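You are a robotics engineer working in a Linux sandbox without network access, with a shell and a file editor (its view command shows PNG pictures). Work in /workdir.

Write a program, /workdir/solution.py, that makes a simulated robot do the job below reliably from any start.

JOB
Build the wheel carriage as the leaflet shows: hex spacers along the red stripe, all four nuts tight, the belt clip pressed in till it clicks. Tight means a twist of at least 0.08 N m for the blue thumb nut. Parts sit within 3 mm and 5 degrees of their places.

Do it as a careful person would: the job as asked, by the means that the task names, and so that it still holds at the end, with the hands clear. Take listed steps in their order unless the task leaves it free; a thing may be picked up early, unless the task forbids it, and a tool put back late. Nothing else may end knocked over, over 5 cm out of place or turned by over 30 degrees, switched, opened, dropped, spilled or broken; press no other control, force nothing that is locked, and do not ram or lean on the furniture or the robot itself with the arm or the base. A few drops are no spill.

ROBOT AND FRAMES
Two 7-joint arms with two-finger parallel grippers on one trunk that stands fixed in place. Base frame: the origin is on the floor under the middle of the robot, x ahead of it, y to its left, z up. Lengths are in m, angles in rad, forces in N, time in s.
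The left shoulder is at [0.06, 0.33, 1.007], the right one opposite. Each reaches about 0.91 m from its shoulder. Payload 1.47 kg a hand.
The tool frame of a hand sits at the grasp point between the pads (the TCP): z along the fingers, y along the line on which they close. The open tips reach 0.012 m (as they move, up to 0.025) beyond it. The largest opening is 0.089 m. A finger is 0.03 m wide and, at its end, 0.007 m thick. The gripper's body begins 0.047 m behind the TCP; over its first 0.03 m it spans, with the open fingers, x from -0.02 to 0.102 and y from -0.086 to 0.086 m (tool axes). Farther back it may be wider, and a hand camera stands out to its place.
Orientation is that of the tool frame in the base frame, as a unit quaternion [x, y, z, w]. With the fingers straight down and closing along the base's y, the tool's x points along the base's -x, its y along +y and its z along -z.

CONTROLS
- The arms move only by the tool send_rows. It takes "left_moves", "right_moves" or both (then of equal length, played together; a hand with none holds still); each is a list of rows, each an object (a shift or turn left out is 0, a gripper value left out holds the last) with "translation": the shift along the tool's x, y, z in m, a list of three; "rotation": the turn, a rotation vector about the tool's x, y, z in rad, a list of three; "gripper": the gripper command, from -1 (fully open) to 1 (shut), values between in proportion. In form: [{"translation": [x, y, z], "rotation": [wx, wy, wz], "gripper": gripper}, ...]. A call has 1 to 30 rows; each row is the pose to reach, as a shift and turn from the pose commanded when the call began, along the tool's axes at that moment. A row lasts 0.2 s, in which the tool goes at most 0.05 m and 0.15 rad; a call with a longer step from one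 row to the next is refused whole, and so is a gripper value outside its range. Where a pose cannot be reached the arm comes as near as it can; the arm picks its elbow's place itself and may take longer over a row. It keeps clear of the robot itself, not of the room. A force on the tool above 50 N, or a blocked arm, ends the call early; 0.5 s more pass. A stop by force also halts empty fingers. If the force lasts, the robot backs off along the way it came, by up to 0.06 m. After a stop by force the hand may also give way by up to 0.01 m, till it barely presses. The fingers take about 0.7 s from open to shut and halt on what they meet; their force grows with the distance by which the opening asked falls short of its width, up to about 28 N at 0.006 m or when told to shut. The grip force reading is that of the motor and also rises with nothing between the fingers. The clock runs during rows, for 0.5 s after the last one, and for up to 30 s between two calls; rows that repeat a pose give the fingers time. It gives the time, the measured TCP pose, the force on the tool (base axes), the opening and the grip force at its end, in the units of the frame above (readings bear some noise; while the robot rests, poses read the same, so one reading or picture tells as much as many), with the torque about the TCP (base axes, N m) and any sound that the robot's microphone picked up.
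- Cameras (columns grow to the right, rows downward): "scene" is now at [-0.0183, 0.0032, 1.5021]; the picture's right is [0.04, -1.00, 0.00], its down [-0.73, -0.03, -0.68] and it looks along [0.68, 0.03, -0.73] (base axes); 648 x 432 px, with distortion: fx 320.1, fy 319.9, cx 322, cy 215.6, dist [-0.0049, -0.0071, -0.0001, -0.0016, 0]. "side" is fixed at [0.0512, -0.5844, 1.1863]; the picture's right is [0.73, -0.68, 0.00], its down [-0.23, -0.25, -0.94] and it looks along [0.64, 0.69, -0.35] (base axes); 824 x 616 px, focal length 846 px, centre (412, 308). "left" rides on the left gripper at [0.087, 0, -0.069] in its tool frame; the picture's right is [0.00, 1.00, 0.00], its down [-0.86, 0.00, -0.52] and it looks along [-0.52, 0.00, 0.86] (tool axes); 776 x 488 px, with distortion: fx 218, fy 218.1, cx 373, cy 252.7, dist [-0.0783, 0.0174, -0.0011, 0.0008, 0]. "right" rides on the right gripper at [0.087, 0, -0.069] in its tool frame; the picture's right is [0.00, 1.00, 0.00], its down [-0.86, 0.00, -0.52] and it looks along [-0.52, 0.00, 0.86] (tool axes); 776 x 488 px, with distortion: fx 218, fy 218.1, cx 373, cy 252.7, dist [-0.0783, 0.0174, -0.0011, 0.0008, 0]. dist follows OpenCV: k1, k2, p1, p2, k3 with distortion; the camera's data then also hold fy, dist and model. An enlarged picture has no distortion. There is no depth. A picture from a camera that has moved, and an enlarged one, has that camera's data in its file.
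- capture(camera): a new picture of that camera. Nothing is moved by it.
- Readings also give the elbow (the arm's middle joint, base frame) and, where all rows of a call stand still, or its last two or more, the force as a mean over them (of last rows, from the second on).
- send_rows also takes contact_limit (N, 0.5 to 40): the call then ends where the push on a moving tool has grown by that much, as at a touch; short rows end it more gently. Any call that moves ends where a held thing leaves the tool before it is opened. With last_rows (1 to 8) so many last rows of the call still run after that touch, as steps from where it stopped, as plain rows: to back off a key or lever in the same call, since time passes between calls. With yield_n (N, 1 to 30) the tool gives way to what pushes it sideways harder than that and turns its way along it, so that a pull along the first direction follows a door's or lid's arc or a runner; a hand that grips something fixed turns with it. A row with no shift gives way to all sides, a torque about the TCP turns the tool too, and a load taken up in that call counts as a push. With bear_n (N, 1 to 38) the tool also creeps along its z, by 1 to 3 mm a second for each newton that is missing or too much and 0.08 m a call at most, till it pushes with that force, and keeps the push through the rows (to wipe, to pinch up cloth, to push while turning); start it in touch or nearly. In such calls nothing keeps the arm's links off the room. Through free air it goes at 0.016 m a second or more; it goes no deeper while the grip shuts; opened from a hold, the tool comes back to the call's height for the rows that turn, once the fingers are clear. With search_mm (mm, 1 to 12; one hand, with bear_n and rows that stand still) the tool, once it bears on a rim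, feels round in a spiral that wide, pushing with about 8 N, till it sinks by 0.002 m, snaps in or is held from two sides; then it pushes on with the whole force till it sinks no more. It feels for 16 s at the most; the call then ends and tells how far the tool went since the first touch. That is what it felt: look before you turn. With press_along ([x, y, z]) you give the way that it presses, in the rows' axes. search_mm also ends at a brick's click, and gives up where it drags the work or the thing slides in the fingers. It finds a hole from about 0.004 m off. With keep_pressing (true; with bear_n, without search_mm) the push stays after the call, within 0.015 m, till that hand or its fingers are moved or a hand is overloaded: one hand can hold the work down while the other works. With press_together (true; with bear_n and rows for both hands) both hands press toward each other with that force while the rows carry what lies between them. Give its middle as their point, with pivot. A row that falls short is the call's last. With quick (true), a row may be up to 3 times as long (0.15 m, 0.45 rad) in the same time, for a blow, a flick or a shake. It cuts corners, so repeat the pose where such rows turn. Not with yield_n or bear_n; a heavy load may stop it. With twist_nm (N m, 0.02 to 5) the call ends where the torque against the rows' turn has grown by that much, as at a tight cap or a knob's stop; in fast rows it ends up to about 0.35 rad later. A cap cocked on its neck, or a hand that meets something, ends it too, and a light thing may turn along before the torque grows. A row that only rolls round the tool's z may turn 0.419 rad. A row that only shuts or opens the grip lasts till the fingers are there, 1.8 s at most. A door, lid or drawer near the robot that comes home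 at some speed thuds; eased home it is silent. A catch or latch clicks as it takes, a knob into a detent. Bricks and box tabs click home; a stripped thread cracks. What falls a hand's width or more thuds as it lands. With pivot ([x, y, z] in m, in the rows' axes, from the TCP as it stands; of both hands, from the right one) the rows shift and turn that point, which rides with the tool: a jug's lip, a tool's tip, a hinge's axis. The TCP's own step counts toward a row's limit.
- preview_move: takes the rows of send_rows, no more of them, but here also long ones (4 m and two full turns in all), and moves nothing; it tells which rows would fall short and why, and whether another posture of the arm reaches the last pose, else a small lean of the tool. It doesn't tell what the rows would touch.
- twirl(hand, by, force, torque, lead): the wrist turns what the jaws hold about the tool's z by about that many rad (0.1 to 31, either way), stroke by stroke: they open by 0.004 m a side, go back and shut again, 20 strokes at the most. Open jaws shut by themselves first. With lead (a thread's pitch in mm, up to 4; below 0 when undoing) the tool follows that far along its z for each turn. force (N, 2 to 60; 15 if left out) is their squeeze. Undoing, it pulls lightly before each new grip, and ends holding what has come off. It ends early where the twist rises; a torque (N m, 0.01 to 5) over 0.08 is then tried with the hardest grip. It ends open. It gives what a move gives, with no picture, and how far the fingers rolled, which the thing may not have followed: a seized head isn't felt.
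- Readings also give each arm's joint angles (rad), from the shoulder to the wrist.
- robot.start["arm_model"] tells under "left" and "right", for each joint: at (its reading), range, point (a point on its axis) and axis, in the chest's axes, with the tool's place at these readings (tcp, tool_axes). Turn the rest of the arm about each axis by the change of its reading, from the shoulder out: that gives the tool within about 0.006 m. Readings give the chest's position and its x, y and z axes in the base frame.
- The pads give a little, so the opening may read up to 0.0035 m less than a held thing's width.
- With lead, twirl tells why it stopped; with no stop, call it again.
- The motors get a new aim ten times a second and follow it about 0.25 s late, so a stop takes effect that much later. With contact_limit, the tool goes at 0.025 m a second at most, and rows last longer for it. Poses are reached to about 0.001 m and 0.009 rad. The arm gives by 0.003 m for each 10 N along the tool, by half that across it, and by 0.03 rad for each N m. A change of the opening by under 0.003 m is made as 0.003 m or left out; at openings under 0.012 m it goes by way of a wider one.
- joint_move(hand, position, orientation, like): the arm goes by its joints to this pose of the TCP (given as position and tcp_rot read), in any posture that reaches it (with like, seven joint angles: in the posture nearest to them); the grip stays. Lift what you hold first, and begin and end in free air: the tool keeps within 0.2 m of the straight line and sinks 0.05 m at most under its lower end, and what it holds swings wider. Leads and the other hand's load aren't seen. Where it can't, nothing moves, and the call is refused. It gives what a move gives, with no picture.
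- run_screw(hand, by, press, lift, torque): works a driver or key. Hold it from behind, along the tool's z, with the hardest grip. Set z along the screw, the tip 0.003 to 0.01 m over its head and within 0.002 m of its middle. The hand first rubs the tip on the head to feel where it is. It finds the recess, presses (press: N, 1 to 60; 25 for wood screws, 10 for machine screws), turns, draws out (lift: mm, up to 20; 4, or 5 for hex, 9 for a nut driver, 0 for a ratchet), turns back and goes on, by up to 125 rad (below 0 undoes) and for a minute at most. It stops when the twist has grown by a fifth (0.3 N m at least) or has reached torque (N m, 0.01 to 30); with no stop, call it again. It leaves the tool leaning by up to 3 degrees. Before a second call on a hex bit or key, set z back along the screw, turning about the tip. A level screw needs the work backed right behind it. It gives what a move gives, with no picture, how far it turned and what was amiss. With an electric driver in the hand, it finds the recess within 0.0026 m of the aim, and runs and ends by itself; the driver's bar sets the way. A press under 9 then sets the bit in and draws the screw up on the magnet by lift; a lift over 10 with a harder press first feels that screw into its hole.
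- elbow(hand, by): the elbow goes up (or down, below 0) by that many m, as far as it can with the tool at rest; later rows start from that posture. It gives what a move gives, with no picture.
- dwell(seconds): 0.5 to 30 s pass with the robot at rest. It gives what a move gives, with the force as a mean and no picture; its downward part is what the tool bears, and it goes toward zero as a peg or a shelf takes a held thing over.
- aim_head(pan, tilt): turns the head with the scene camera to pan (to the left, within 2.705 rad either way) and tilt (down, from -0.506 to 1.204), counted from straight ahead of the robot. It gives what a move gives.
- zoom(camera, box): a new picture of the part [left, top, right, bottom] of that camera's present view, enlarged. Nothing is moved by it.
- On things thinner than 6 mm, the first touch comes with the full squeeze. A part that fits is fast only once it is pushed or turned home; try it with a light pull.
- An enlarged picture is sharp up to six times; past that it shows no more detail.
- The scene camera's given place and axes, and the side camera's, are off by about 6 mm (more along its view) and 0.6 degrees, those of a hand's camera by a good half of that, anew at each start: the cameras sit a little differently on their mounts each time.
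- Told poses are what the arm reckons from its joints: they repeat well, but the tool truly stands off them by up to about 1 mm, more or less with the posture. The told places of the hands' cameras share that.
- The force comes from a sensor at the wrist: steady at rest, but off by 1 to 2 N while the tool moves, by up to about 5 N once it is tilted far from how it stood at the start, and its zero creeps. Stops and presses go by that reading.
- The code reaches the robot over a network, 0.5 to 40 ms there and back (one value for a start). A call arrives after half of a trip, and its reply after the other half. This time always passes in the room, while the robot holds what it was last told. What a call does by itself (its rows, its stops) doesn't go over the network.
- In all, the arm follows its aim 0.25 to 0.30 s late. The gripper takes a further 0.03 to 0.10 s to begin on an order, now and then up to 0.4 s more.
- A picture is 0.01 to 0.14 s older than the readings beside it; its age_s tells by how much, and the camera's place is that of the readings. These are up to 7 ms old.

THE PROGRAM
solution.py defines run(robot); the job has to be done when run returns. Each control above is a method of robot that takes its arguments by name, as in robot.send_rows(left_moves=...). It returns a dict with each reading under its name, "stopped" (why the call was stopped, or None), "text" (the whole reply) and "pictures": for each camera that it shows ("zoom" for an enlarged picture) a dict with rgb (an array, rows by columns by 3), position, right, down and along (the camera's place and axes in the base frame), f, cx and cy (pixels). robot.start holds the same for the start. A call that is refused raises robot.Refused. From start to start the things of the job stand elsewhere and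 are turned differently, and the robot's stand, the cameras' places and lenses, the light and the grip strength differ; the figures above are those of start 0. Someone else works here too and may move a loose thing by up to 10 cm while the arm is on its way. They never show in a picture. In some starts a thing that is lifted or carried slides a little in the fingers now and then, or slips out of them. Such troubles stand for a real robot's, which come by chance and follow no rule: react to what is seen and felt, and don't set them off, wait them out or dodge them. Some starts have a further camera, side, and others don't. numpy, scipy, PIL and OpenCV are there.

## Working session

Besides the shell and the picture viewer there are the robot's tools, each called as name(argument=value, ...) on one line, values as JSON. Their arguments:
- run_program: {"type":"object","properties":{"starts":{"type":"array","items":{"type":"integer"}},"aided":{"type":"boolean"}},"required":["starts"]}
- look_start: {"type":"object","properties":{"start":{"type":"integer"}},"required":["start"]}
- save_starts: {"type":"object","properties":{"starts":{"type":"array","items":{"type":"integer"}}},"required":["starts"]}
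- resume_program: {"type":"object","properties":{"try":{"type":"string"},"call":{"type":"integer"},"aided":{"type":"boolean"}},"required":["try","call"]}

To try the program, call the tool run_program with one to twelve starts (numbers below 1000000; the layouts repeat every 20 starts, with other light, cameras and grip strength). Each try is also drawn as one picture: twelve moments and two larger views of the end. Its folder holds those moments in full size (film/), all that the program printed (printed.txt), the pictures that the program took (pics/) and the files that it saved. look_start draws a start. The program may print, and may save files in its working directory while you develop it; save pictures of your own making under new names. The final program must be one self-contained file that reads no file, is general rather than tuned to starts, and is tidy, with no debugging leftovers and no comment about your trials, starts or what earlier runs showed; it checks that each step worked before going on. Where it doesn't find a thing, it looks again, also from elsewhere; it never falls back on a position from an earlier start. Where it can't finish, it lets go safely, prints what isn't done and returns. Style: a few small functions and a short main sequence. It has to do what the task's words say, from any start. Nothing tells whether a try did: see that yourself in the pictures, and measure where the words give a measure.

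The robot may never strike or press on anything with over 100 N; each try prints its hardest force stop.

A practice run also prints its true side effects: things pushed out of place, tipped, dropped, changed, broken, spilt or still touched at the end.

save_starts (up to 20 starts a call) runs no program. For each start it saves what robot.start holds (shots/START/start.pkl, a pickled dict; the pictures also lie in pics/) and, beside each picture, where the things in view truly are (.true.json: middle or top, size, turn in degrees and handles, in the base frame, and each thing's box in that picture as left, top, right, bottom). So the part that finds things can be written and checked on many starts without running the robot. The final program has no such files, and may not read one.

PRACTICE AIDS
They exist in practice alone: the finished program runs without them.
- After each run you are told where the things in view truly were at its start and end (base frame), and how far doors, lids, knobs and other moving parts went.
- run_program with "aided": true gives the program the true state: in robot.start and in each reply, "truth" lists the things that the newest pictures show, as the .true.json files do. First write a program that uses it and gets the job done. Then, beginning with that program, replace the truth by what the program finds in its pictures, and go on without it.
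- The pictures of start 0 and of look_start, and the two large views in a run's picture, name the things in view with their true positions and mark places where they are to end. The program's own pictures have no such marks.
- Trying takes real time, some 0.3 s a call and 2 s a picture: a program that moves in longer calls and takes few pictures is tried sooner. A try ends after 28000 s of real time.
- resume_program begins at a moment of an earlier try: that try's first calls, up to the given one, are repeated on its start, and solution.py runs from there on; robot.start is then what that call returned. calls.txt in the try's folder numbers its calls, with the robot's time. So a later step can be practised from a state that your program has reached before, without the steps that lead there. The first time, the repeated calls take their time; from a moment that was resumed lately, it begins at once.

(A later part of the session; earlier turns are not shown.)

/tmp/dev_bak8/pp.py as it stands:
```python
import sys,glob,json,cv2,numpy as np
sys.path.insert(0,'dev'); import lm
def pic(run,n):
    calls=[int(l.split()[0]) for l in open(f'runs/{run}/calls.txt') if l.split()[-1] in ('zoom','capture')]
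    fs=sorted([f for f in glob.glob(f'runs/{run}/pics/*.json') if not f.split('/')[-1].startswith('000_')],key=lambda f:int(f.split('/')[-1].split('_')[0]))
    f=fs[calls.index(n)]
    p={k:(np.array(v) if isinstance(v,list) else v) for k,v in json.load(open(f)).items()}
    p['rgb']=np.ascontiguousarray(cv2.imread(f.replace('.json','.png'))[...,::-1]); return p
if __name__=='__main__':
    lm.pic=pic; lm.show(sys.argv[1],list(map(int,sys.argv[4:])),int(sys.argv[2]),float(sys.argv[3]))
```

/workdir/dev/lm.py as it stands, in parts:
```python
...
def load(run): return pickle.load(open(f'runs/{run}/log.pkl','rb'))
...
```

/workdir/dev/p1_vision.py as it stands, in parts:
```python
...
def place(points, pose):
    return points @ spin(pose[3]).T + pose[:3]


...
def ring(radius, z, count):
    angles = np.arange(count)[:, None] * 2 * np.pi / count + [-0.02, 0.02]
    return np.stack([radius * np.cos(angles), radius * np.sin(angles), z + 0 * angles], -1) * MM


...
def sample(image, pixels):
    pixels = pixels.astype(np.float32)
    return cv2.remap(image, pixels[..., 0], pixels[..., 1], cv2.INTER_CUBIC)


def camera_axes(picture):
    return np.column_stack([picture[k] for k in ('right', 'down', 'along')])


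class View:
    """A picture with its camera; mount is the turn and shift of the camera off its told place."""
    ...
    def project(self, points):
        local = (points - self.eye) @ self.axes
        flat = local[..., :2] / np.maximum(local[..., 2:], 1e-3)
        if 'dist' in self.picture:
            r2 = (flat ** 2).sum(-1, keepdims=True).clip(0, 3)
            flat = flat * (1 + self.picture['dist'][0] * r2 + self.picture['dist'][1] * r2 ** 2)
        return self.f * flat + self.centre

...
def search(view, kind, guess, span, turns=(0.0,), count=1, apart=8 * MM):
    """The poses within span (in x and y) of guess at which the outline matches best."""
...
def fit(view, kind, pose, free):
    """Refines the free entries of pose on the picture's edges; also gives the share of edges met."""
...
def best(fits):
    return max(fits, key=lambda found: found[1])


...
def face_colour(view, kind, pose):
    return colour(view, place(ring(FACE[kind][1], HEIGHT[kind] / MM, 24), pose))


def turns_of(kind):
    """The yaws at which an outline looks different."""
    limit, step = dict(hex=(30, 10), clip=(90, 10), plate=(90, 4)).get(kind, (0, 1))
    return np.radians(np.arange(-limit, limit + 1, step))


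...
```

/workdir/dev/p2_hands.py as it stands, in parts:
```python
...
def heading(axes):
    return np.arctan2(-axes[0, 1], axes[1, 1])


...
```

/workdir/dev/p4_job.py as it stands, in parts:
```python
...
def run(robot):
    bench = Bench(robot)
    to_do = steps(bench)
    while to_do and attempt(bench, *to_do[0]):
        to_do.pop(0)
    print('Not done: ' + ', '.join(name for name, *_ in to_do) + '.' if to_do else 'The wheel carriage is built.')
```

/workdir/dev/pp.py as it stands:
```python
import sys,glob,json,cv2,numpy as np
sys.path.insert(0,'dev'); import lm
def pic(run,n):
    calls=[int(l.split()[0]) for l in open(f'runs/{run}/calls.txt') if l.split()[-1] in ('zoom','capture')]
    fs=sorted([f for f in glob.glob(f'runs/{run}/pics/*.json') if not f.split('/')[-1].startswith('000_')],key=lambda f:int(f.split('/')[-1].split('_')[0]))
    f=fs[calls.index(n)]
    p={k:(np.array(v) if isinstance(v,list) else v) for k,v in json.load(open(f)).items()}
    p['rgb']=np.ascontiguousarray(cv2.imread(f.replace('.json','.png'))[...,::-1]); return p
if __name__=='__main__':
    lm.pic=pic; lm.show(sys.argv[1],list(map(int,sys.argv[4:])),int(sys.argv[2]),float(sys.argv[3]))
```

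run_program(starts=[41,42,43,44,45,46,47,48,49,50,51,54])

```text
start 41: the program ran to its end; ended at 1305 s after 660 calls; force stops 0; side effects: none; picture: runs/033_start41/film.png
truly, at the start (base frame, m): carriage base plate middle [0.729, -0.015, 0.774], turned -91.0 degrees; round spacer middle [0.617, 0.082, 0.752], turned -91.0 degrees; round spacer middle [0.619, 0.174, 0.752], turned -91.0 degrees; black guide wheel middle [0.617, -0.103, 0.753], turned -91.0 degrees; round spacer middle [0.618, 0.128, 0.752], turned -91.0 degrees; round spacer middle [0.62, 0.22, 0.752], turned -91.0 degrees; black guide wheel middle [0.616, -0.158, 0.753], turned -91.0 degrees; brass hex spacer middle [0.672, 0.081, 0.752], turned -91.0 degrees; brass hex spacer middle [0.674, 0.173, 0.752], turned -91.0 degrees; black guide wheel middle [0.615, -0.213, 0.753], turned -91.0 degrees; brass hex spacer middle [0.673, 0.127, 0.752], turned -91.0 degrees; brass hex spacer middle [0.675, 0.219, 0.752], turned -91.0 degrees; black guide wheel middle [0.613, -0.268, 0.753], turned -91.0 degrees; carriage top plate middle [0.788, 0.158, 0.762], turned -91.0 degrees; blue thumb nut middle [0.682, -0.109, 0.754], turned -91.0 degrees; blue thumb nut middle [0.681, -0.161, 0.754], turned -91.0 degrees
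truly, at the end (base frame, m): carriage base plate middle [0.621, -0.014, 0.774], turned -90.0 degrees; round spacer middle [0.601, 0.019, 0.76], turned -74.0 degrees; round spacer middle [0.601, 0.018, 0.78], turned -81.0 degrees; black guide wheel middle [0.642, 0.018, 0.77], turned -107.0 degrees; round spacer middle [0.601, -0.046, 0.76], turned -74.0 degrees; round spacer middle [0.601, -0.046, 0.78], turned -83.0 degrees; black guide wheel middle [0.641, -0.046, 0.77], turned -105.0 degrees; brass hex spacer middle [0.642, 0.018, 0.76], turned -90.0 degrees; brass hex spacer middle [0.642, 0.018, 0.78], turned -89.0 degrees; black guide wheel middle [0.601, 0.018, 0.77], turned -100.0 degrees; brass hex spacer middle [0.641, -0.046, 0.76], turned -89.0 degrees; brass hex spacer middle [0.641, -0.046, 0.78], turned -87.0 degrees; black guide wheel middle [0.601, -0.046, 0.77], turned -2.0 degrees; carriage top plate middle [0.622, -0.013, 0.79], turned -91.0 degrees; blue thumb nut middle [0.642, 0.018, 0.796], turned -109.0 degrees; blue thumb nut middle [0.641, -0.046, 0.796], turned -104.0 degrees
Setback in tightening the right nuts: a nut is not tight.
Setback in pressing the clip in: the clip slid in the fingers.
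Setback in pressing the clip in: the clip slid in the fingers.
The wheel carriage is built.

start 42: the program ran to its end; ended at 1188 s after 607 calls; force stops 0; side effects: none; picture: runs/033_start42/film.png
truly, at the start (base frame, m): carriage base plate middle [0.741, -0.002, 0.774], turned -91.0 degrees; round spacer middle [0.627, 0.094, 0.752], turned -91.0 degrees; round spacer middle [0.628, 0.186, 0.752], turned -91.0 degrees; black guide wheel middle [0.63, -0.091, 0.753], turned -91.0 degrees; round spacer middle [0.627, 0.14, 0.752], turned -91.0 degrees; round spacer middle [0.628, 0.232, 0.752], turned -91.0 degrees; black guide wheel middle [0.63, -0.146, 0.753], turned -91.0 degrees; brass hex spacer middle [0.682, 0.094, 0.752], turned -91.0 degrees; brass hex spacer middle [0.683, 0.186, 0.752], turned -91.0 degrees; black guide wheel middle [0.629, -0.201, 0.753], turned -91.0 degrees; brass hex spacer middle [0.682, 0.14, 0.752], turned -91.0 degrees; brass hex spacer middle [0.683, 0.232, 0.752], turned -91.0 degrees; black guide wheel middle [0.629, -0.256, 0.753], turned -91.0 degrees; carriage top plate middle [0.798, 0.173, 0.762], turned -91.0 degrees; blue thumb nut middle [0.695, -0.096, 0.754], turned -91.0 degrees; blue thumb nut middle [0.695, -0.148, 0.754], turned -91.0 degrees
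truly, at the end (base frame, m): carriage base plate middle [0.628, -0.001, 0.774], turned -93.0 degrees; round spacer middle [0.61, 0.033, 0.76], turned -109.0 degrees; round spacer middle [0.61, 0.033, 0.78], turned -118.0 degrees; black guide wheel middle [0.651, 0.03, 0.77], turned -97.0 degrees; round spacer middle [0.607, -0.031, 0.76], turned -125.0 degrees; round spacer middle [0.607, -0.031, 0.78], turned -90.0 degrees; black guide wheel middle [0.647, -0.033, 0.77], turned -90.0 degrees; brass hex spacer middle [0.651, 0.03, 0.76], turned -93.0 degrees; brass hex spacer middle [0.651, 0.03, 0.78], turned -94.0 degrees; black guide wheel middle [0.61, 0.033, 0.77], turned -102.0 degrees; brass hex spacer middle [0.646, -0.033, 0.76], turned -94.0 degrees; brass hex spacer middle [0.647, -0.033, 0.78], turned -93.0 degrees; black guide wheel middle [0.607, -0.031, 0.77], turned -4.0 degrees; carriage top plate middle [0.629, -0.001, 0.79], turned -94.0 degrees; blue thumb nut middle [0.65, 0.03, 0.796], turned -113.0 degrees; blue thumb nut middle [0.647, -0.034, 0.796], turned -106.0 degrees
Setback in starting a nut: the grip missed the nut.
Setback in starting a nut: the nut is not in its place.
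The wheel carriage is built.

start 43: the program ran to its end; ended at 1202 s after 618 calls; force stops 0; side effects: none; picture: runs/033_start43/film.png
truly, at the start (base frame, m): carriage base plate middle [0.738, -0.002, 0.774], turned -91.0 degrees; round spacer middle [0.624, 0.095, 0.752], turned -91.0 degrees; round spacer middle [0.625, 0.187, 0.752], turned -91.0 degrees; black guide wheel middle [0.626, -0.09, 0.753], turned -91.0 degrees; round spacer middle [0.625, 0.141, 0.752], turned -91.0 degrees; round spacer middle [0.626, 0.233, 0.752], turned -91.0 degrees; black guide wheel middle [0.626, -0.145, 0.753], turned -91.0 degrees; brass hex spacer middle [0.679, 0.094, 0.752], turned -91.0 degrees; brass hex spacer middle [0.68, 0.186, 0.752], turned -91.0 degrees; black guide wheel middle [0.625, -0.2, 0.753], turned -91.0 degrees; brass hex spacer middle [0.68, 0.14, 0.752], turned -91.0 degrees; brass hex spacer middle [0.681, 0.232, 0.752], turned -91.0 degrees; black guide wheel middle [0.624, -0.255, 0.753], turned -91.0 degrees; carriage top plate middle [0.795, 0.173, 0.762], turned -91.0 degrees; blue thumb nut middle [0.691, -0.096, 0.754], turned -91.0 degrees; blue thumb nut middle [0.691, -0.148, 0.754], turned -91.0 degrees
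truly, at the end (base frame, m): carriage base plate middle [0.624, -0.002, 0.774], turned -91.0 degrees; round spacer middle [0.604, 0.03, 0.76], turned -72.0 degrees; round spacer middle [0.604, 0.03, 0.78], turned -81.0 degrees; black guide wheel middle [0.645, 0.029, 0.77], turned -80.0 degrees; round spacer middle [0.603, -0.034, 0.76], turned -97.0 degrees; round spacer middle [0.603, -0.034, 0.78], turned -86.0 degrees; black guide wheel middle [0.644, -0.035, 0.77], turned -102.0 degrees; brass hex spacer middle [0.645, 0.029, 0.76], turned -89.0 degrees; brass hex spacer middle [0.645, 0.029, 0.78], turned -89.0 degrees; black guide wheel middle [0.604, 0.03, 0.77], turned -100.0 degrees; brass hex spacer middle [0.644, -0.035, 0.76], turned -89.0 degrees; brass hex spacer middle [0.644, -0.035, 0.78], turned -91.0 degrees; black guide wheel middle [0.603, -0.034, 0.77], turned -111.0 degrees; carriage top plate middle [0.624, -0.002, 0.79], turned -91.0 degrees; blue thumb nut middle [0.644, 0.029, 0.796], turned -101.0 degrees; blue thumb nut middle [0.644, -0.035, 0.796], turned -103.0 degrees
Setback in fitting a round spacer: the grip missed the round.
Setback in fitting a wheel: a part slipped out of the fingers.
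The wheel carriage is built.

start 44: the program ran to its end; ended at 1134 s after 578 calls; force stops 0; side effects: none; picture: runs/033_start44/film.png
truly, at the start (base frame, m): carriage base plate middle [0.75, 0.01, 0.774], turned -90.0 degrees; round spacer middle [0.635, 0.105, 0.752], turned -90.0 degrees; round spacer middle [0.635, 0.197, 0.752], turned -90.0 degrees; black guide wheel middle [0.64, -0.08, 0.753], turned -90.0 degrees; round spacer middle [0.635, 0.151, 0.752], turned -90.0 degrees; round spacer middle [0.635, 0.243, 0.752], turned -90.0 degrees; black guide wheel middle [0.64, -0.135, 0.753], turned -90.0 degrees; brass hex spacer middle [0.69, 0.105, 0.752], turned -90.0 degrees; brass hex spacer middle [0.69, 0.197, 0.752], turned -90.0 degrees; black guide wheel middle [0.64, -0.19, 0.753], turned -90.0 degrees; brass hex spacer middle [0.69, 0.151, 0.752], turned -90.0 degrees; brass hex spacer middle [0.69, 0.243, 0.752], turned -90.0 degrees; black guide wheel middle [0.64, -0.245, 0.753], turned -90.0 degrees; carriage top plate middle [0.805, 0.185, 0.762], turned -90.0 degrees; blue thumb nut middle [0.705, -0.085, 0.754], turned -90.0 degrees; blue thumb nut middle [0.705, -0.137, 0.754], turned -90.0 degrees
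truly, at the end (base frame, m): carriage base plate middle [0.624, 0.007, 0.774], turned -95.0 degrees; round spacer middle [0.607, 0.04, 0.76], turned -76.0 degrees; round spacer middle [0.607, 0.04, 0.78], turned -85.0 degrees; black guide wheel middle [0.647, 0.037, 0.77], turned -115.0 degrees; round spacer middle [0.602, -0.023, 0.76], turned -82.0 degrees; round spacer middle [0.602, -0.023, 0.78], turned -91.0 degrees; black guide wheel middle [0.642, -0.027, 0.77], turned -106.0 degrees; brass hex spacer middle [0.647, 0.037, 0.76], turned -93.0 degrees; brass hex spacer middle [0.647, 0.037, 0.78], turned -93.0 degrees; black guide wheel middle [0.607, 0.04, 0.77], turned -103.0 degrees; brass hex spacer middle [0.642, -0.027, 0.76], turned -93.0 degrees; brass hex spacer middle [0.641, -0.026, 0.78], turned -93.0 degrees; black guide wheel middle [0.602, -0.023, 0.77], turned -8.0 degrees; carriage top plate middle [0.625, 0.007, 0.79], turned -95.0 degrees; blue thumb nut middle [0.647, 0.037, 0.796], turned -118.0 degrees; blue thumb nut middle [0.642, -0.027, 0.796], turned -106.0 degrees
The wheel carriage is built.

start 45: the program ran to its end; ended at 1219 s after 610 calls; force stops 1, the hardest at 50 N; side effects: none; picture: runs/033_start45/film.png
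truly, at the start (base frame, m): carriage base plate middle [0.733, -0.015, 0.774], turned -91.0 degrees; round spacer middle [0.619, 0.081, 0.752], turned -91.0 degrees; round spacer middle [0.62, 0.173, 0.752], turned -91.0 degrees; black guide wheel middle [0.622, -0.104, 0.753], turned -91.0 degrees; round spacer middle [0.619, 0.127, 0.752], turned -91.0 degrees; round spacer middle [0.62, 0.219, 0.752], turned -91.0 degrees; black guide wheel middle [0.621, -0.159, 0.753], turned -91.0 degrees; brass hex spacer middle [0.674, 0.081, 0.752], turned -91.0 degrees; brass hex spacer middle [0.675, 0.173, 0.752], turned -91.0 degrees; black guide wheel middle [0.62, -0.214, 0.753], turned -91.0 degrees; brass hex spacer middle [0.674, 0.127, 0.752], turned -91.0 degrees; brass hex spacer middle [0.675, 0.219, 0.752], turned -91.0 degrees; black guide wheel middle [0.62, -0.269, 0.753], turned -91.0 degrees; carriage top plate middle [0.79, 0.159, 0.762], turned -91.0 degrees; blue thumb nut middle [0.687, -0.109, 0.754], turned -91.0 degrees; blue thumb nut middle [0.686, -0.161, 0.754], turned -91.0 degrees
truly, at the end (base frame, m): carriage base plate middle [0.627, -0.019, 0.774], turned -92.0 degrees; round spacer middle [0.607, 0.013, 0.76], turned -68.0 degrees; round spacer middle [0.607, 0.013, 0.78], turned -80.0 degrees; black guide wheel middle [0.648, 0.012, 0.77], turned -110.0 degrees; round spacer middle [0.605, -0.051, 0.76], turned -79.0 degrees; round spacer middle [0.605, -0.051, 0.78], turned -90.0 degrees; black guide wheel middle [0.645, -0.052, 0.77], turned -103.0 degrees; brass hex spacer middle [0.647, 0.012, 0.76], turned -90.0 degrees; brass hex spacer middle [0.648, 0.012, 0.78], turned -84.0 degrees; black guide wheel middle [0.607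, 0.013, 0.77], turned -97.0 degrees; brass hex spacer middle [0.645, -0.052, 0.76], turned -92.0 degrees; brass hex spacer middle [0.646, -0.052, 0.78], turned -93.0 degrees; black guide wheel middle [0.605, -0.051, 0.77], turned -4.0 degrees; carriage top plate middle [0.627, -0.02, 0.79], turned -92.0 degrees; blue thumb nut middle [0.648, 0.012, 0.796], turned -111.0 degrees; blue thumb nut middle [0.646, -0.052, 0.796], turned -104.0 degrees
Setback in tightening the right nuts: a nut is not tight.
The wheel carriage is built.

start 46: the program ran to its end; ended at 1156 s after 569 calls; force stops 0; side effects: none; picture: runs/033_start46/film.png
truly, at the start (base frame, m): carriage base plate middle [0.747, 0.016, 0.774], turned -89.0 degrees; round spacer middle [0.631, 0.109, 0.752], turned -89.0 degrees; round spacer middle [0.63, 0.201, 0.752], turned -89.0 degrees; black guide wheel middle [0.638, -0.076, 0.753], turned -89.0 degrees; round spacer middle [0.63, 0.155, 0.752], turned -89.0 degrees; round spacer middle [0.629, 0.247, 0.752], turned -89.0 degrees; black guide wheel middle [0.639, -0.131, 0.753], turned -89.0 degrees; brass hex spacer middle [0.686, 0.11, 0.752], turned -89.0 degrees; brass hex spacer middle [0.685, 0.202, 0.752], turned -89.0 degrees; black guide wheel middle [0.64, -0.186, 0.753], turned -89.0 degrees; brass hex spacer middle [0.685, 0.156, 0.752], turned -89.0 degrees; brass hex spacer middle [0.684, 0.248, 0.752], turned -89.0 degrees; black guide wheel middle [0.64, -0.241, 0.753], turned -89.0 degrees; carriage top plate middle [0.8, 0.191, 0.762], turned -89.0 degrees; blue thumb nut middle [0.703, -0.08, 0.754], turned -89.0 degrees; blue thumb nut middle [0.704, -0.132, 0.754], turned -89.0 degrees
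truly, at the end (base frame, m): carriage base plate middle [0.627, 0.016, 0.774], turned -89.0 degrees; round spacer middle [0.606, 0.048, 0.76], turned -68.0 degrees; round spacer middle [0.606, 0.048, 0.78], turned -79.0 degrees; black guide wheel middle [0.647, 0.049, 0.77], turned -114.0 degrees; round spacer middle [0.608, -0.016, 0.76], turned -74.0 degrees; round spacer middle [0.608, -0.016, 0.78], turned -82.0 degrees; black guide wheel middle [0.648, -0.015, 0.77], turned -99.0 degrees; brass hex spacer middle [0.646, 0.048, 0.76], turned -89.0 degrees; brass hex spacer middle [0.647, 0.048, 0.78], turned -88.0 degrees; black guide wheel middle [0.606, 0.048, 0.77], turned -97.0 degrees; brass hex spacer middle [0.648, -0.015, 0.76], turned -88.0 degrees; brass hex spacer middle [0.648, -0.015, 0.78], turned -85.0 degrees; black guide wheel middle [0.608, -0.016, 0.77], turned -1.0 degrees; carriage top plate middle [0.628, 0.015, 0.79], turned -89.0 degrees; blue thumb nut middle [0.647, 0.048, 0.796], turned -108.0 degrees; blue thumb nut middle [0.648, -0.016, 0.796], turned -103.0 degrees
The wheel carriage is built.

start 47: the program ran to its end; ended at 1522 s after 791 calls; force stops 0; side effects: none; picture: runs/033_start47/film.png
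truly, at the start (base frame, m): carriage base plate middle [0.736, 0.006, 0.774], turned -94.0 degrees; round spacer middle [0.627, 0.108, 0.752], turned -94.0 degrees; round spacer middle [0.634, 0.2, 0.752], turned -94.0 degrees; black guide wheel middle [0.62, -0.077, 0.753], turned -94.0 degrees; round spacer middle [0.63, 0.154, 0.752], turned -94.0 degrees; round spacer middle [0.637, 0.246, 0.752], turned -94.0 degrees; black guide wheel middle [0.616, -0.131, 0.753], turned -94.0 degrees; brass hex spacer middle [0.682, 0.105, 0.752], turned -94.0 degrees; brass hex spacer middle [0.688, 0.197, 0.752], turned -94.0 degrees; black guide wheel middle [0.613, -0.186, 0.753], turned -94.0 degrees; brass hex spacer middle [0.685, 0.151, 0.752], turned -94.0 degrees; brass hex spacer middle [0.691, 0.242, 0.752], turned -94.0 degrees; black guide wheel middle [0.609, -0.241, 0.753], turned -94.0 degrees; carriage top plate middle [0.802, 0.177, 0.762], turned -94.0 degrees; blue thumb nut middle [0.684, -0.086, 0.754], turned -94.0 degrees; blue thumb nut middle [0.681, -0.138, 0.754], turned -94.0 degrees
truly, at the end (base frame, m): carriage base plate middle [0.626, 0.008, 0.774], turned -99.0 degrees; round spacer middle [0.611, 0.042, 0.76], turned -86.0 degrees; round spacer middle [0.611, 0.042, 0.78], turned -95.0 degrees; black guide wheel middle [0.651, 0.036, 0.77], turned -106.0 degrees; round spacer middle [0.602, -0.021, 0.76], turned -88.0 degrees; round spacer middle [0.602, -0.021, 0.78], turned -98.0 degrees; black guide wheel middle [0.641, -0.027, 0.77], turned -120.0 degrees; brass hex spacer middle [0.651, 0.037, 0.76], turned -98.0 degrees; brass hex spacer middle [0.651, 0.036, 0.78], turned -98.0 degrees; black guide wheel middle [0.611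, 0.042, 0.77], turned -119.0 degrees; brass hex spacer middle [0.642, -0.027, 0.76], turned -100.0 degrees; brass hex spacer middle [0.642, -0.027, 0.78], turned -98.0 degrees; black guide wheel middle [0.602, -0.021, 0.77], turned -15.0 degrees; carriage top plate middle [0.627, 0.007, 0.79], turned -99.0 degrees; blue thumb nut middle [0.651, 0.036, 0.796], turned -119.0 degrees; blue thumb nut middle [0.641, -0.027, 0.796], turned -112.0 degrees
Setback in pressing the clip in: the clip slid in the fingers.
Setback in pressing the clip in: the clip shifted in the grip.
Setback in pressing the clip in: the clip shifted in the grip.
Setback in pressing the clip in: the clip shifted in the grip.
Setback in pressing the clip in: the clip shifted in the grip.
Setback in pressing the clip in: the clip shifted in the grip.
Setback in pressing the clip in: the clip shifted in the grip.
Setback in pressing the clip in: the clip slid in the fingers.
Setback in pressing the clip in: the clip shifted in the grip.
Setback in pressing the clip in: the clip shifted in the grip.
Not done: pressing the clip in, drawing the hands back.

start 48: the program ran to its end; ended at 1162 s after 596 calls; force stops 0; side effects: none; picture: runs/033_start48/film.png
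truly, at the start (base frame, m): carriage base plate middle [0.743, 0.008, 0.774], turned -92.0 degrees; round spacer middle [0.631, 0.108, 0.752], turned -92.0 degrees; round spacer middle [0.635, 0.2, 0.752], turned -92.0 degrees; black guide wheel middle [0.629, -0.077, 0.753], turned -92.0 degrees; round spacer middle [0.633, 0.154, 0.752], turned -92.0 degrees; round spacer middle [0.637, 0.246, 0.752], turned -92.0 degrees; black guide wheel middle [0.627, -0.132, 0.753], turned -92.0 degrees; brass hex spacer middle [0.686, 0.105, 0.752], turned -92.0 degrees; brass hex spacer middle [0.69, 0.197, 0.752], turned -92.0 degrees; black guide wheel middle [0.625, -0.187, 0.753], turned -92.0 degrees; brass hex spacer middle [0.688, 0.151, 0.752], turned -92.0 degrees; brass hex spacer middle [0.692, 0.243, 0.752], turned -92.0 degrees; black guide wheel middle [0.623, -0.242, 0.753], turned -92.0 degrees; carriage top plate middle [0.804, 0.181, 0.762], turned -92.0 degrees; blue thumb nut middle [0.694, -0.085, 0.754], turned -92.0 degrees; blue thumb nut middle [0.692, -0.137, 0.754], turned -92.0 degrees
truly, at the end (base frame, m): carriage base plate middle [0.625, 0.007, 0.774], turned -96.0 degrees; round spacer middle [0.608, 0.041, 0.76], turned -69.0 degrees; round spacer middle [0.608, 0.041, 0.78], turned -91.0 degrees; black guide wheel middle [0.649, 0.037, 0.77], turned -118.0 degrees; round spacer middle [0.602, -0.022, 0.76], turned -84.0 degrees; round spacer middle [0.602, -0.022, 0.78], turned -93.0 degrees; black guide wheel middle [0.642, -0.026, 0.77], turned -111.0 degrees; brass hex spacer middle [0.649, 0.037, 0.76], turned -95.0 degrees; brass hex spacer middle [0.649, 0.037, 0.78], turned -95.0 degrees; black guide wheel middle [0.608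, 0.041, 0.77], turned -108.0 degrees; brass hex spacer middle [0.642, -0.026, 0.76], turned -95.0 degrees; brass hex spacer middle [0.642, -0.026, 0.78], turned -91.0 degrees; black guide wheel middle [0.602, -0.022, 0.77], turned -106.0 degrees; carriage top plate middle [0.625, 0.007, 0.79], turned -97.0 degrees; blue thumb nut middle [0.648, 0.037, 0.796], turned -121.0 degrees; blue thumb nut middle [0.642, -0.027, 0.796], turned -114.0 degrees
Setback in fitting a wheel: the grip missed the wheel.
The wheel carriage is built.

start 49: the program ran to its end; ended at 1434 s after 740 calls; force stops 0; side effects: none; picture: runs/033_start49/film.png
truly, at the start (base frame, m): carriage base plate middle [0.73, 0.008, 0.774], turned -93.0 degrees; round spacer middle [0.62, 0.109, 0.752], turned -93.0 degrees; round spacer middle [0.624, 0.201, 0.752], turned -93.0 degrees; black guide wheel middle [0.616, -0.076, 0.753], turned -93.0 degrees; round spacer middle [0.622, 0.155, 0.752], turned -93.0 degrees; round spacer middle [0.626, 0.247, 0.752], turned -93.0 degrees; black guide wheel middle [0.614, -0.131, 0.753], turned -93.0 degrees; brass hex spacer middle [0.675, 0.106, 0.752], turned -93.0 degrees; brass hex spacer middle [0.679, 0.198, 0.752], turned -93.0 degrees; black guide wheel middle [0.611, -0.186, 0.753], turned -93.0 degrees; brass hex spacer middle [0.677, 0.152, 0.752], turned -93.0 degrees; brass hex spacer middle [0.681, 0.244, 0.752], turned -93.0 degrees; black guide wheel middle [0.608, -0.241, 0.753], turned -93.0 degrees; carriage top plate middle [0.793, 0.181, 0.762], turned -93.0 degrees; blue thumb nut middle [0.681, -0.084, 0.754], turned -93.0 degrees; blue thumb nut middle [0.678, -0.136, 0.754], turned -93.0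 degrees
truly, at the end (base frame, m): carriage base plate middle [0.616, 0.01, 0.774], turned -92.0 degrees; round spacer middle [0.597, 0.042, 0.76], turned -77.0 degrees; round spacer middle [0.597, 0.042, 0.78], turned -69.0 degrees; black guide wheel middle [0.637, 0.041, 0.77], turned -113.0 degrees; round spacer middle [0.595, -0.022, 0.76], turned -80.0 degrees; round spacer middle [0.595, -0.022, 0.78], turned -90.0 degrees; black guide wheel middle [0.636, -0.023, 0.77], turned -107.0 degrees; brass hex spacer middle [0.637, 0.041, 0.76], turned -91.0 degrees; brass hex spacer middle [0.636, -0.023, 0.76], turned -89.0 degrees; black guide wheel middle [0.597, 0.042, 0.77], turned -87.0 degrees; brass hex spacer middle [0.637, 0.041, 0.78], turned -90.0 degrees; brass hex spacer middle [0.635, -0.022, 0.78], turned -90.0 degrees; black guide wheel middle [0.596, -0.022, 0.77], turned -6.0 degrees; carriage top plate middle [0.617, 0.01, 0.79], turned -92.0 degrees; blue thumb nut middle [0.597, 0.042, 0.796], turned -159.0 degrees; blue thumb nut middle [0.637, 0.041, 0.796], turned -110.0 degrees
Setback in fitting a hex spacer: the base has gone.
Setback in fitting the top plate: the base has gone.
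Setback in fitting the top plate: the grip missed the plate.
Setback in starting a nut: the nut slid in the fingers.
Setback in starting a nut: the nut shifted in the grip.
Setback in starting a nut: a part slipped out of the fingers.
Setback in pressing the clip in: the clip slid in the fingers.
The wheel carriage is built.

start 50: the program ran to its end; ended at 1138 s after 571 calls; force stops 0; side effects: none; picture: runs/033_start50/film.png
truly, at the start (base frame, m): carriage base plate middle [0.731, 0.007, 0.774], turned -95.0 degrees; round spacer middle [0.624, 0.111, 0.752], turned -95.0 degrees; round spacer middle [0.631, 0.203, 0.752], turned -95.0 degrees; black guide wheel middle [0.614, -0.074, 0.753], turned -95.0 degrees; round spacer middle [0.628, 0.157, 0.752], turned -95.0 degrees; round spacer middle [0.635, 0.249, 0.752], turned -95.0 degrees; black guide wheel middle [0.61, -0.129, 0.753], turned -95.0 degrees; brass hex spacer middle [0.679, 0.107, 0.752], turned -95.0 degrees; brass hex spacer middle [0.686, 0.198, 0.752], turned -95.0 degrees; black guide wheel middle [0.606, -0.183, 0.753], turned -95.0 degrees; brass hex spacer middle [0.682, 0.153, 0.752], turned -95.0 degrees; brass hex spacer middle [0.69, 0.244, 0.752], turned -95.0 degrees; black guide wheel middle [0.601, -0.238, 0.753], turned -95.0 degrees; carriage top plate middle [0.8, 0.177, 0.762], turned -95.0 degrees; blue thumb nut middle [0.679, -0.084, 0.754], turned -95.0 degrees; blue thumb nut middle [0.675, -0.136, 0.754], turned -95.0 degrees
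truly, at the end (base frame, m): carriage base plate middle [0.62, 0.005, 0.774], turned -93.0 degrees; round spacer middle [0.601, 0.038, 0.76], turned -81.0 degrees; round spacer middle [0.602, 0.038, 0.78], turned -90.0 degrees; black guide wheel middle [0.642, 0.036, 0.77], turned -102.0 degrees; round spacer middle [0.598, -0.026, 0.76], turned -90.0 degrees; round spacer middle [0.598, -0.026, 0.78], turned -100.0 degrees; black guide wheel middle [0.638, -0.028, 0.77], turned -115.0 degrees; brass hex spacer middle [0.642, 0.036, 0.76], turned -93.0 degrees; brass hex spacer middle [0.642, 0.036, 0.78], turned -94.0 degrees; black guide wheel middle [0.601, 0.038, 0.77], turned -108.0 degrees; brass hex spacer middle [0.638, -0.028, 0.76], turned -93.0 degrees; brass hex spacer middle [0.638, -0.028, 0.78], turned -92.0 degrees; black guide wheel middle [0.598, -0.026, 0.77], turned -15.0 degrees; carriage top plate middle [0.62, 0.005, 0.79], turned -94.0 degrees; blue thumb nut middle [0.642, 0.036, 0.796], turned -115.0 degrees; blue thumb nut middle [0.638, -0.028, 0.796], turned -112.0 degrees
The wheel carriage is built.

start 51: the program ran to its end; ended at 1302 s after 664 calls; force stops 0; side effects: none; picture: runs/033_start51/film.png
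truly, at the start (base frame, m): carriage base plate middle [0.744, -0.003, 0.774], turned -93.0 degrees; round spacer middle [0.633, 0.097, 0.752], turned -93.0 degrees; round spacer middle [0.637, 0.189, 0.752], turned -93.0 degrees; black guide wheel middle [0.629, -0.088, 0.753], turned -93.0 degrees; round spacer middle [0.635, 0.143, 0.752], turned -93.0 degrees; round spacer middle [0.64, 0.235, 0.752], turned -93.0 degrees; black guide wheel middle [0.627, -0.143, 0.753], turned -93.0 degrees; brass hex spacer middle [0.688, 0.095, 0.752], turned -93.0 degrees; brass hex spacer middle [0.692, 0.187, 0.752], turned -93.0 degrees; black guide wheel middle [0.624, -0.198, 0.753], turned -93.0 degrees; brass hex spacer middle [0.69, 0.141, 0.752], turned -93.0 degrees; brass hex spacer middle [0.694, 0.232, 0.752], turned -93.0 degrees; black guide wheel middle [0.622, -0.253, 0.753], turned -93.0 degrees; carriage top plate middle [0.807, 0.169, 0.762], turned -93.0 degrees; blue thumb nut middle [0.694, -0.096, 0.754], turned -93.0 degrees; blue thumb nut middle [0.692, -0.148, 0.754], turned -93.0 degrees
truly, at the end (base frame, m): carriage base plate middle [0.626, 0.0, 0.774], turned -94.0 degrees; round spacer middle [0.609, 0.034, 0.76], turned -80.0 degrees; round spacer middle [0.609, 0.034, 0.78], turned -90.0 degrees; black guide wheel middle [0.649, 0.031, 0.77], turned -115.0 degrees; round spacer middle [0.604, -0.03, 0.76], turned -82.0 degrees; round spacer middle [0.604, -0.03, 0.78], turned -91.0 degrees; black guide wheel middle [0.644, -0.033, 0.77], turned -109.0 degrees; brass hex spacer middle [0.649, 0.031, 0.76], turned -94.0 degrees; brass hex spacer middle [0.649, 0.031, 0.78], turned -93.0 degrees; black guide wheel middle [0.609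, 0.034, 0.77], turned -106.0 degrees; brass hex spacer middle [0.644, -0.033, 0.76], turned -93.0 degrees; brass hex spacer middle [0.644, -0.033, 0.78], turned -92.0 degrees; black guide wheel middle [0.604, -0.03, 0.77], turned -8.0 degrees; carriage top plate middle [0.627, 0.001, 0.79], turned -95.0 degrees; blue thumb nut middle [0.649, 0.031, 0.796], turned -116.0 degrees; blue thumb nut middle [0.644, -0.033, 0.796], turned -103.0 degrees
Setback in fitting a hex spacer: a part slipped out of the fingers.
Setback in fitting the top plate: a part slipped out of the fingers.
Setback in pressing the clip in: the clip slid in the fingers.
Setback in pressing the clip in: the clip slid in the fingers.
The wheel carriage is built.

start 54: the program ran to its end; ended at 1199 s after 589 calls; force stops 0; side effects: none; picture: runs/033_start54/film.png
truly, at the start (base frame, m): carriage base plate middle [0.751, 0.004, 0.774], turned -90.0 degrees; round spacer middle [0.636, 0.099, 0.752], turned -90.0 degrees; round spacer middle [0.636, 0.191, 0.752], turned -90.0 degrees; black guide wheel middle [0.641, -0.086, 0.753], turned -90.0 degrees; round spacer middle [0.636, 0.145, 0.752], turned -90.0 degrees; round spacer middle [0.636, 0.237, 0.752], turned -90.0 degrees; black guide wheel middle [0.641, -0.141, 0.753], turned -90.0 degrees; brass hex spacer middle [0.691, 0.099, 0.752], turned -90.0 degrees; brass hex spacer middle [0.691, 0.191, 0.752], turned -90.0 degrees; black guide wheel middle [0.641, -0.196, 0.753], turned -90.0 degrees; brass hex spacer middle [0.691, 0.145, 0.752], turned -90.0 degrees; brass hex spacer middle [0.691, 0.237, 0.752], turned -90.0 degrees; black guide wheel middle [0.641, -0.251, 0.753], turned -90.0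 degrees; carriage top plate middle [0.806, 0.179, 0.762], turned -90.0 degrees; blue thumb nut middle [0.706, -0.091, 0.754], turned -90.0 degrees; blue thumb nut middle [0.706, -0.143, 0.754], turned -90.0 degrees
truly, at the end (base frame, m): carriage base plate middle [0.626, 0.004, 0.774], turned -96.0 degrees; round spacer middle [0.609, 0.038, 0.76], turned 146.0 degrees; round spacer middle [0.609, 0.038, 0.78], turned -120.0 degrees; black guide wheel middle [0.65, 0.033, 0.77], turned -116.0 degrees; round spacer middle [0.603, -0.026, 0.76], turned -128.0 degrees; round spacer middle [0.603, -0.026, 0.78], turned 176.0 degrees; black guide wheel middle [0.643, -0.03, 0.77], turned -109.0 degrees; brass hex spacer middle [0.649, 0.033, 0.76], turned -95.0 degrees; brass hex spacer middle [0.65, 0.033, 0.78], turned -155.0 degrees; black guide wheel middle [0.609, 0.038, 0.77], turned -105.0 degrees; brass hex spacer middle [0.643, -0.03, 0.76], turned 145.0 degrees; brass hex spacer middle [0.643, -0.03, 0.78], turned 148.0 degrees; black guide wheel middle [0.603, -0.026, 0.77], turned -9.0 degrees; carriage top plate middle [0.627, 0.003, 0.79], turned -96.0 degrees; blue thumb nut middle [0.649, 0.033, 0.796], turned -113.0 degrees; blue thumb nut middle [0.643, -0.03, 0.796], turned -111.0 degrees
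The wheel carriage is built.
```

```bash
cd /workdir; cp solution.py /tmp/sol_033.py; sed -n 535,640p runs/033_start47/calls.txt | awk '{printf "%s:%s:%s ", $1,$2,substr($4,1,1)}'; echo; echo; sed -n 395,590p runs/033_start45/calls.txt | awk '{printf "%s:%.1f%s ", $1,$2-p,substr($4,1,1); p=$2}'; cat runs/033_start45/printed.txt
```

```text
535:1060.9:s 536:1063.9:s 537:1066.9:s 538:1068.9:s 539:1071.0:s 540:1072.6:s 541:1073.6:s 542:1075.4:s 543:1077.5:s 544:1077.5:z 545:1079.1:s 546:1082.5:s 547:1084.8:j 548:1086.0:s 549:1087.7:s 550:1089.1:s 551:1092.0:s 552:1094.2:s 553:1100.8:s 554:1107.3:s 555:1109.0:j 556:1109.0:z 557:1109.8:z 558:1112.5:s 559:1112.5:z 560:1112.7:z 561:1114.1:s 562:1118.9:s 563:1120.1:s 564:1120.1:z 565:1122.9:s 566:1129.2:s 567:1129.3:z 568:1130.3:s 569:1135.2:s 570:1140.2:s 571:1141.2:s 572:1143.7:s 573:1144.7:s 574:1147.2:s 575:1147.3:z 576:1148.0:z 577:1151.2:s 578:1151.2:z 579:1154.2:s 580:1154.2:z 581:1158.2:s 582:1158.3:z 583:1159.0:z 584:1161.3:s 585:1161.3:z 586:1161.5:z 587:1162.9:s 588:1167.7:s 589:1168.6:s 590:1168.7:z 591:1169.7:s 592:1172.2:s 593:1175.2:s 594:1180.2:s 595:1181.2:s 596:1183.7:s 597:1184.7:s 598:1187.8:s 599:1187.9:z 600:1188.6:z 601:1191.8:s 602:1191.8:z 603:1194.8:s 604:1194.8:z 605:1198.9:s 606:1198.9:z 607:1199.8:z 608:1202.5:s 609:1202.5:z 610:1202.8:z 611:1204.2:s 612:1209.0:s 613:1209.9:s 614:1210.0:z 615:1211.0:s 616:1213.5:s 617:1216.7:s 618:1221.7:s 619:1222.7:s 620:1225.3:s 621:1226.2:s 622:1228.8:s 623:1228.8:z 624:1229.6:z 625:1232.8:s 626:1232.8:z 627:1235.7:s 628:1235.8:z 629:1239.8:s 630:1239.8:z 631:1240.7:z 632:1243.0:s 633:1243.0:z 634:1243.2:z 635:1244.6:s 636:1249.4:s 637:1250.3:s 638:1250.4:z 639:1251.5:s 640:1254.0:s 

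395:679.9s 396:3.0s 397:3.0s 398:0.9s 399:1.8s 400:0.0z 401:1.6s 402:0.0z 403:4.3s 404:6.6s 405:6.5s 406:1.4s 407:6.5s 408:6.6s 409:1.1j 410:2.8s 411:4.6s 412:1.7s 413:3.4s 414:0.0z 415:2.6s 416:1.5s 417:3.0s 418:3.1s 419:2.9s 420:3.0s 421:2.9s 422:3.0s 423:2.9s 424:3.0s 425:3.1s 426:2.9s 427:3.0s 428:2.9s 429:3.4s 430:2.9s 431:3.0s 432:3.0s 433:2.9s 434:3.1s 435:2.0s 436:1.7s 437:2.7s 438:0.9s 439:1.8s 440:1.2s 441:0.0z 442:1.9s 443:0.0z 444:2.6s 445:1.4s 446:2.9s 447:3.5s 448:3.0s 449:2.7s 450:3.0s 451:2.9s 452:3.0s 453:3.0s 454:3.0s 455:3.0s 456:2.9s 457:3.0s 458:2.9s 459:3.4s 460:3.0s 461:3.3s 462:3.0s 463:3.4s 464:2.0s 465:2.0s 466:1.6s 467:1.0s 468:2.0s 469:1.3s 470:0.0z 471:1.2s 472:3.4s 473:1.7j 474:1.0s 475:1.7s 476:1.4s 477:2.9s 478:4.0s 479:3.9s 480:4.0s 481:4.0s 482:0.0z 483:4.4s 484:3.9s 485:4.0s 486:3.9s 487:4.0s 488:2.7s 489:4.7s 490:1.5s 491:3.3s 492:0.1z 493:2.5s 494:2.1s 495:3.1s 496:3.4s 497:1.3s 498:1.4s 499:2.3s 500:1.0s 501:1.7s 502:1.9s 503:0.9s 504:3.4s 505:1.8j 506:1.0s 507:1.7s 508:1.4s 509:2.9s 510:0.8s 511:0.8s 512:6.5s 513:6.6s 514:0.0z 515:4.3s 516:6.5s 517:6.6s 518:1.0j 519:2.7s 520:4.7s 521:1.5s 522:3.3s 523:0.0z 524:2.6s 525:2.0s 526:3.1s 527:2.9s 528:3.0s 529:3.4s 530:2.9s 531:3.4s 532:2.9s 533:3.0s 534:3.1s 535:2.9s 536:3.0s 537:3.1s 538:2.9s 539:3.0s 540:2.9s 541:3.0s 542:2.0s 543:1.5s 544:1.5s 545:1.0s 546:1.8s 547:1.9s 548:0.0z 549:1.8s 550:0.0z 551:2.6s 552:2.0s 553:3.2s 554:2.9s 555:3.0s 556:3.3s 557:2.9s 558:3.0s 559:2.9s 560:3.2s 561:2.9s 562:4.3s 563:3.3s 564:3.0s 565:2.9s 566:3.4s 567:3.4s 568:3.0s 569:3.0s 570:2.9s 571:2.0s 572:2.8s 573:1.6s 574:0.9s 575:2.0s 576:1.9s 577:0.0z 578:1.2s 579:3.2s 580:1.8j 581:1.0s 582:1.7s 583:1.4s 584:3.0s 585:2.1s 586:6.6s 587:6.5s 588:1.7j 589:0.1z 590:0.7z Setback in tightening the right nuts: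 a nut is not tight.
The wheel carriage is built.
```

```bash
cd /workdir; python3 dev/pp.py 033_start47 3 0.6 559 564 567 585 590 614; cp dev/m.png dev/m1.png; python3 dev/pp.py 033_start45 3 0.6 482 492 514 523 548 577
```

```text
(no output)
```

View /workdir/dev/m1.png

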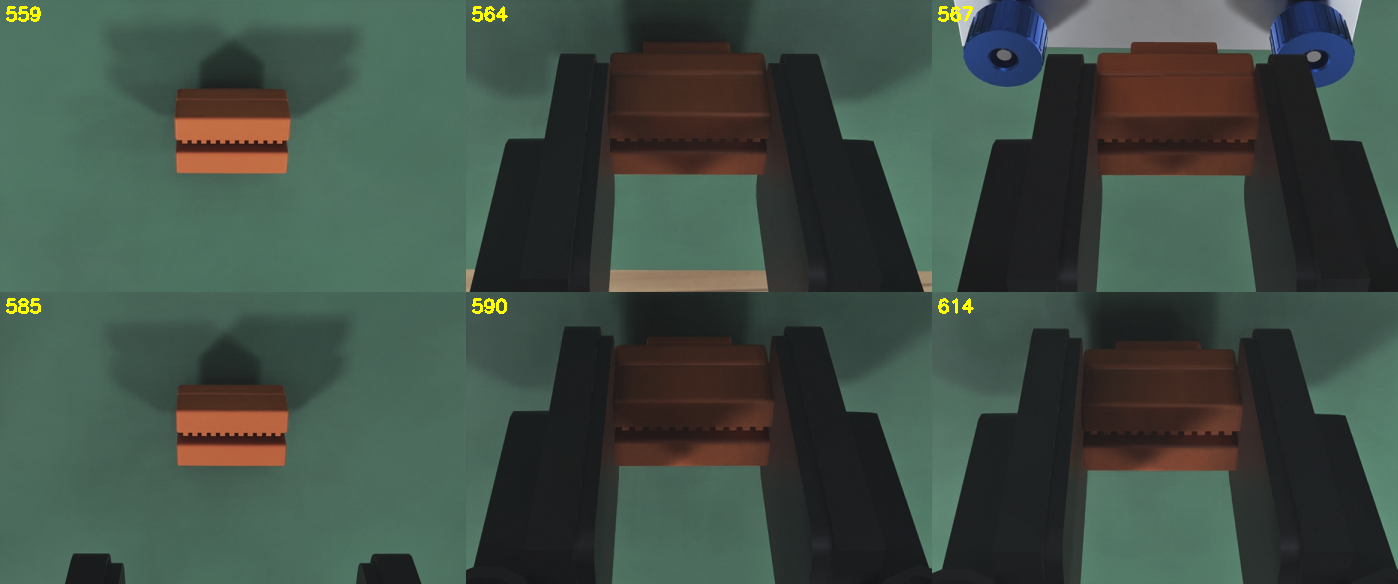

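View /workdir/dev/m.png

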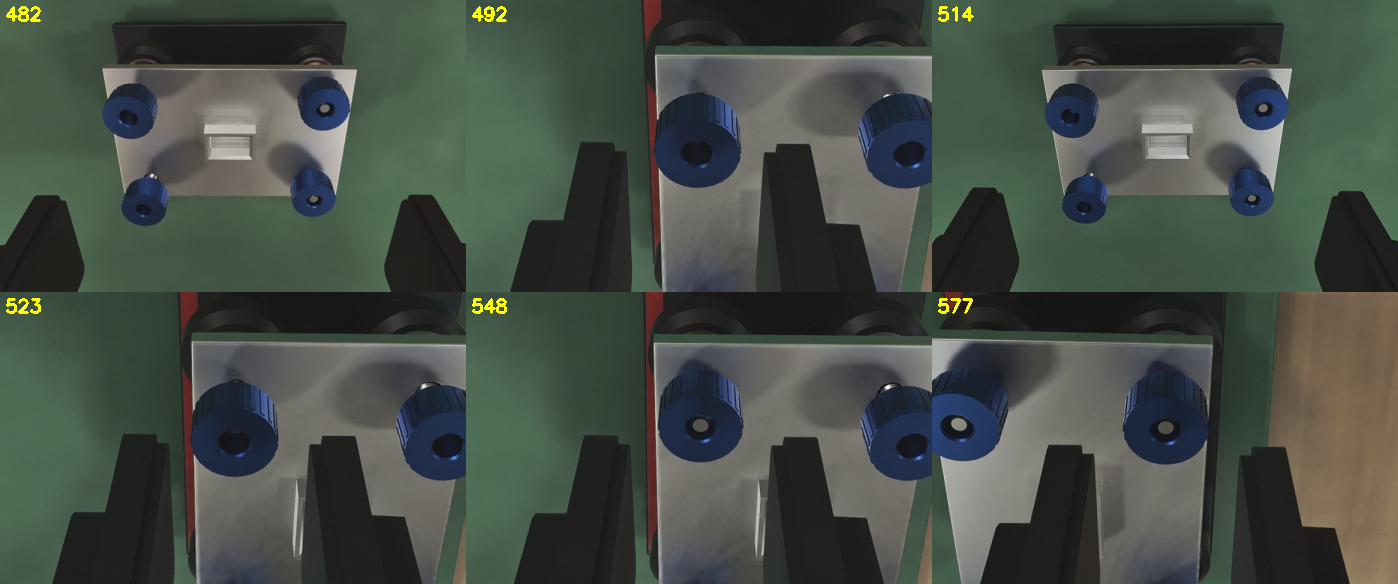

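```bash
cd /workdir; for s in 44 45; do tail -22 runs/033_start$s/calls.txt | awk '{printf "%s:%.1f%s ", $1,$2-p,substr($4,1,1); p=$2}'; echo; done; cat > dev/t20.py <<'P'
import sys,json,cv2,glob; sys.path.insert(0,'dev'); sys.path.insert(0,'.')
import numpy as np, solution as S, pp
from multiprocessing import Pool
np.set_printoptions(suppress=True,linewidth=200)
def job(run):
    out=[]
    p0={k:(np.array(v) if isinstance(v,list) else v) for k,v in json.load(open(f'runs/{run}/pics/000_right.json')).items()}
    C=[l.split() for l in open(f'runs/{run}/calls.txt')]
    last_j=max(int(c[0]) for c in C if c[-1]=='joint_move' and int(c[0])<len(C)-15)
    turn=np.array([[0,1,0],[-0.857,0,-0.515],[-0.515,0,0.857]]).T
    for c in C[last_j:last_j+(60 if '47' in run else 200)]:
        if c[-1]!='zoom': continue
        p=pp.pic(run,int(c[0]))
        if p['f']<1200: continue
        ax=S.camera_axes(p)@turn.T; pos=p['position']-ax@[0.087,0,-0.069]; tips=pos+S.TIP*ax[:,2]
        v=S.View(p); g=np.r_[tips-[0,0,0.0105],S.heading(ax)]
        mid=S.sample(v.rgb,v.project(S.place(S.ring(5.5,18.5,24),g))[None]).reshape(-1,3); m=np.median(mid,0)
        if not m[0]>1.3*m[1]: continue
        R=[S.fit(v,'clip',x,[0,1,3]) for x in S.search(v,'clip',g,7*S.MM,S.turns_of('clip'),3,2*S.MM)]
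        pose,share=S.best(R); rgb=np.median(S.sample(v.rgb,v.project(S.place(S.ring(5.5,18.5,24),pose))[None]).reshape(-1,3),0)
        out.append(f"{c[0]}:{'low' if tips[2]<0.78 else 'up'} {share:.2f} {S.face_colour(v,'clip',pose)[0]} {rgb.astype(int).tolist()} x{(ax.T@(pose[:3]-g[:3]))[0]*1e3:.1f}")
    return run[4:]+' '+' | '.join(out)
if __name__=='__main__':
    runs=[r.split('/')[1] for r in sorted(glob.glob('runs/03[23]_*')) if r[-2:] not in ('29','34')]
    with Pool(4) as P: print('\n'.join(P.map(job,runs)))
P
python3 dev/t20.py; rm -rf __pycache__
```

```text
557:1097.0z 558:0.7z 559:2.8s 560:0.0z 561:0.3z 562:1.3s 563:4.6s 564:1.2s 565:0.0z 566:2.7s 567:6.6s 568:0.0z 569:0.2z 570:2.5s 571:1.8s 572:1.0s 573:1.7s 574:0.0z 575:2.0s 576:2.9s 577:1.5s 578:3.6s 
589:1182.8z 590:0.7z 591:2.9s 592:0.0z 593:0.2z 594:1.4s 595:4.6s 596:1.0s 597:0.0z 598:2.8s 599:6.1s 600:0.0z 601:0.3z 602:2.3s 603:1.8s 604:0.9s 605:1.8s 606:0.0z 607:1.7s 608:2.9s 609:1.6s 610:3.5s multiprocessing.pool.RemoteTraceback: 
"""
Traceback (most recent call last):
  File "/workdir/dev/t20.py", line 17, in job
    mid=S.sample(v.rgb,v.project(S.place(S.ring(5.5,18.5,24),g))[None]).reshape(-1,3); m=np.median(mid,0)
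        ~~~~~~~~^^^^^^^^^^^^^^^^^^^^^^^^^^^^^^^^^^^^^^^^^^^^^^^^^^^^^^^
  File "/workdir/solution.py", line 145, in sample
    return cv2.remap(image, pixels[..., 0], pixels[..., 1], cv2.INTER_CUBIC)
           ~~~~~~~~~^^^^^^^^^^^^^^^^^^^^^^^^^^^^^^^^^^^^^^^^^^^^^^^^^^^^^^^^
cv2.error: OpenCV(4.12.0) /io/opencv/modules/imgproc/src/imgwarp.cpp:1821: error: (-215:Assertion failed) ((map1.type() == CV_32FC2 || map1.type() == CV_16SC2) && map2.empty()) || (map1.type() == CV_32FC1 && map2.type() == CV_32FC1) in function 'remap'

"""

The above exception was the direct cause of the following exception:

Traceback (most recent call last):
  File "/workdir/dev/t20.py", line 25, in <module>
    with Pool(4) as P: print('\n'.join(P.map(job,runs)))
                                       ~~~~~^^^^^^^^^^
cv2.error: OpenCV(4.12.0) /io/opencv/modules/imgproc/src/imgwarp.cpp:1821: error: (-215:Assertion failed) ((map1.type() == CV_32FC2 || map1.type() == CV_16SC2) && map2.empty()) || (map1.type() == CV_32FC1 && map2.type() == CV_32FC1) in function 'remap'
```

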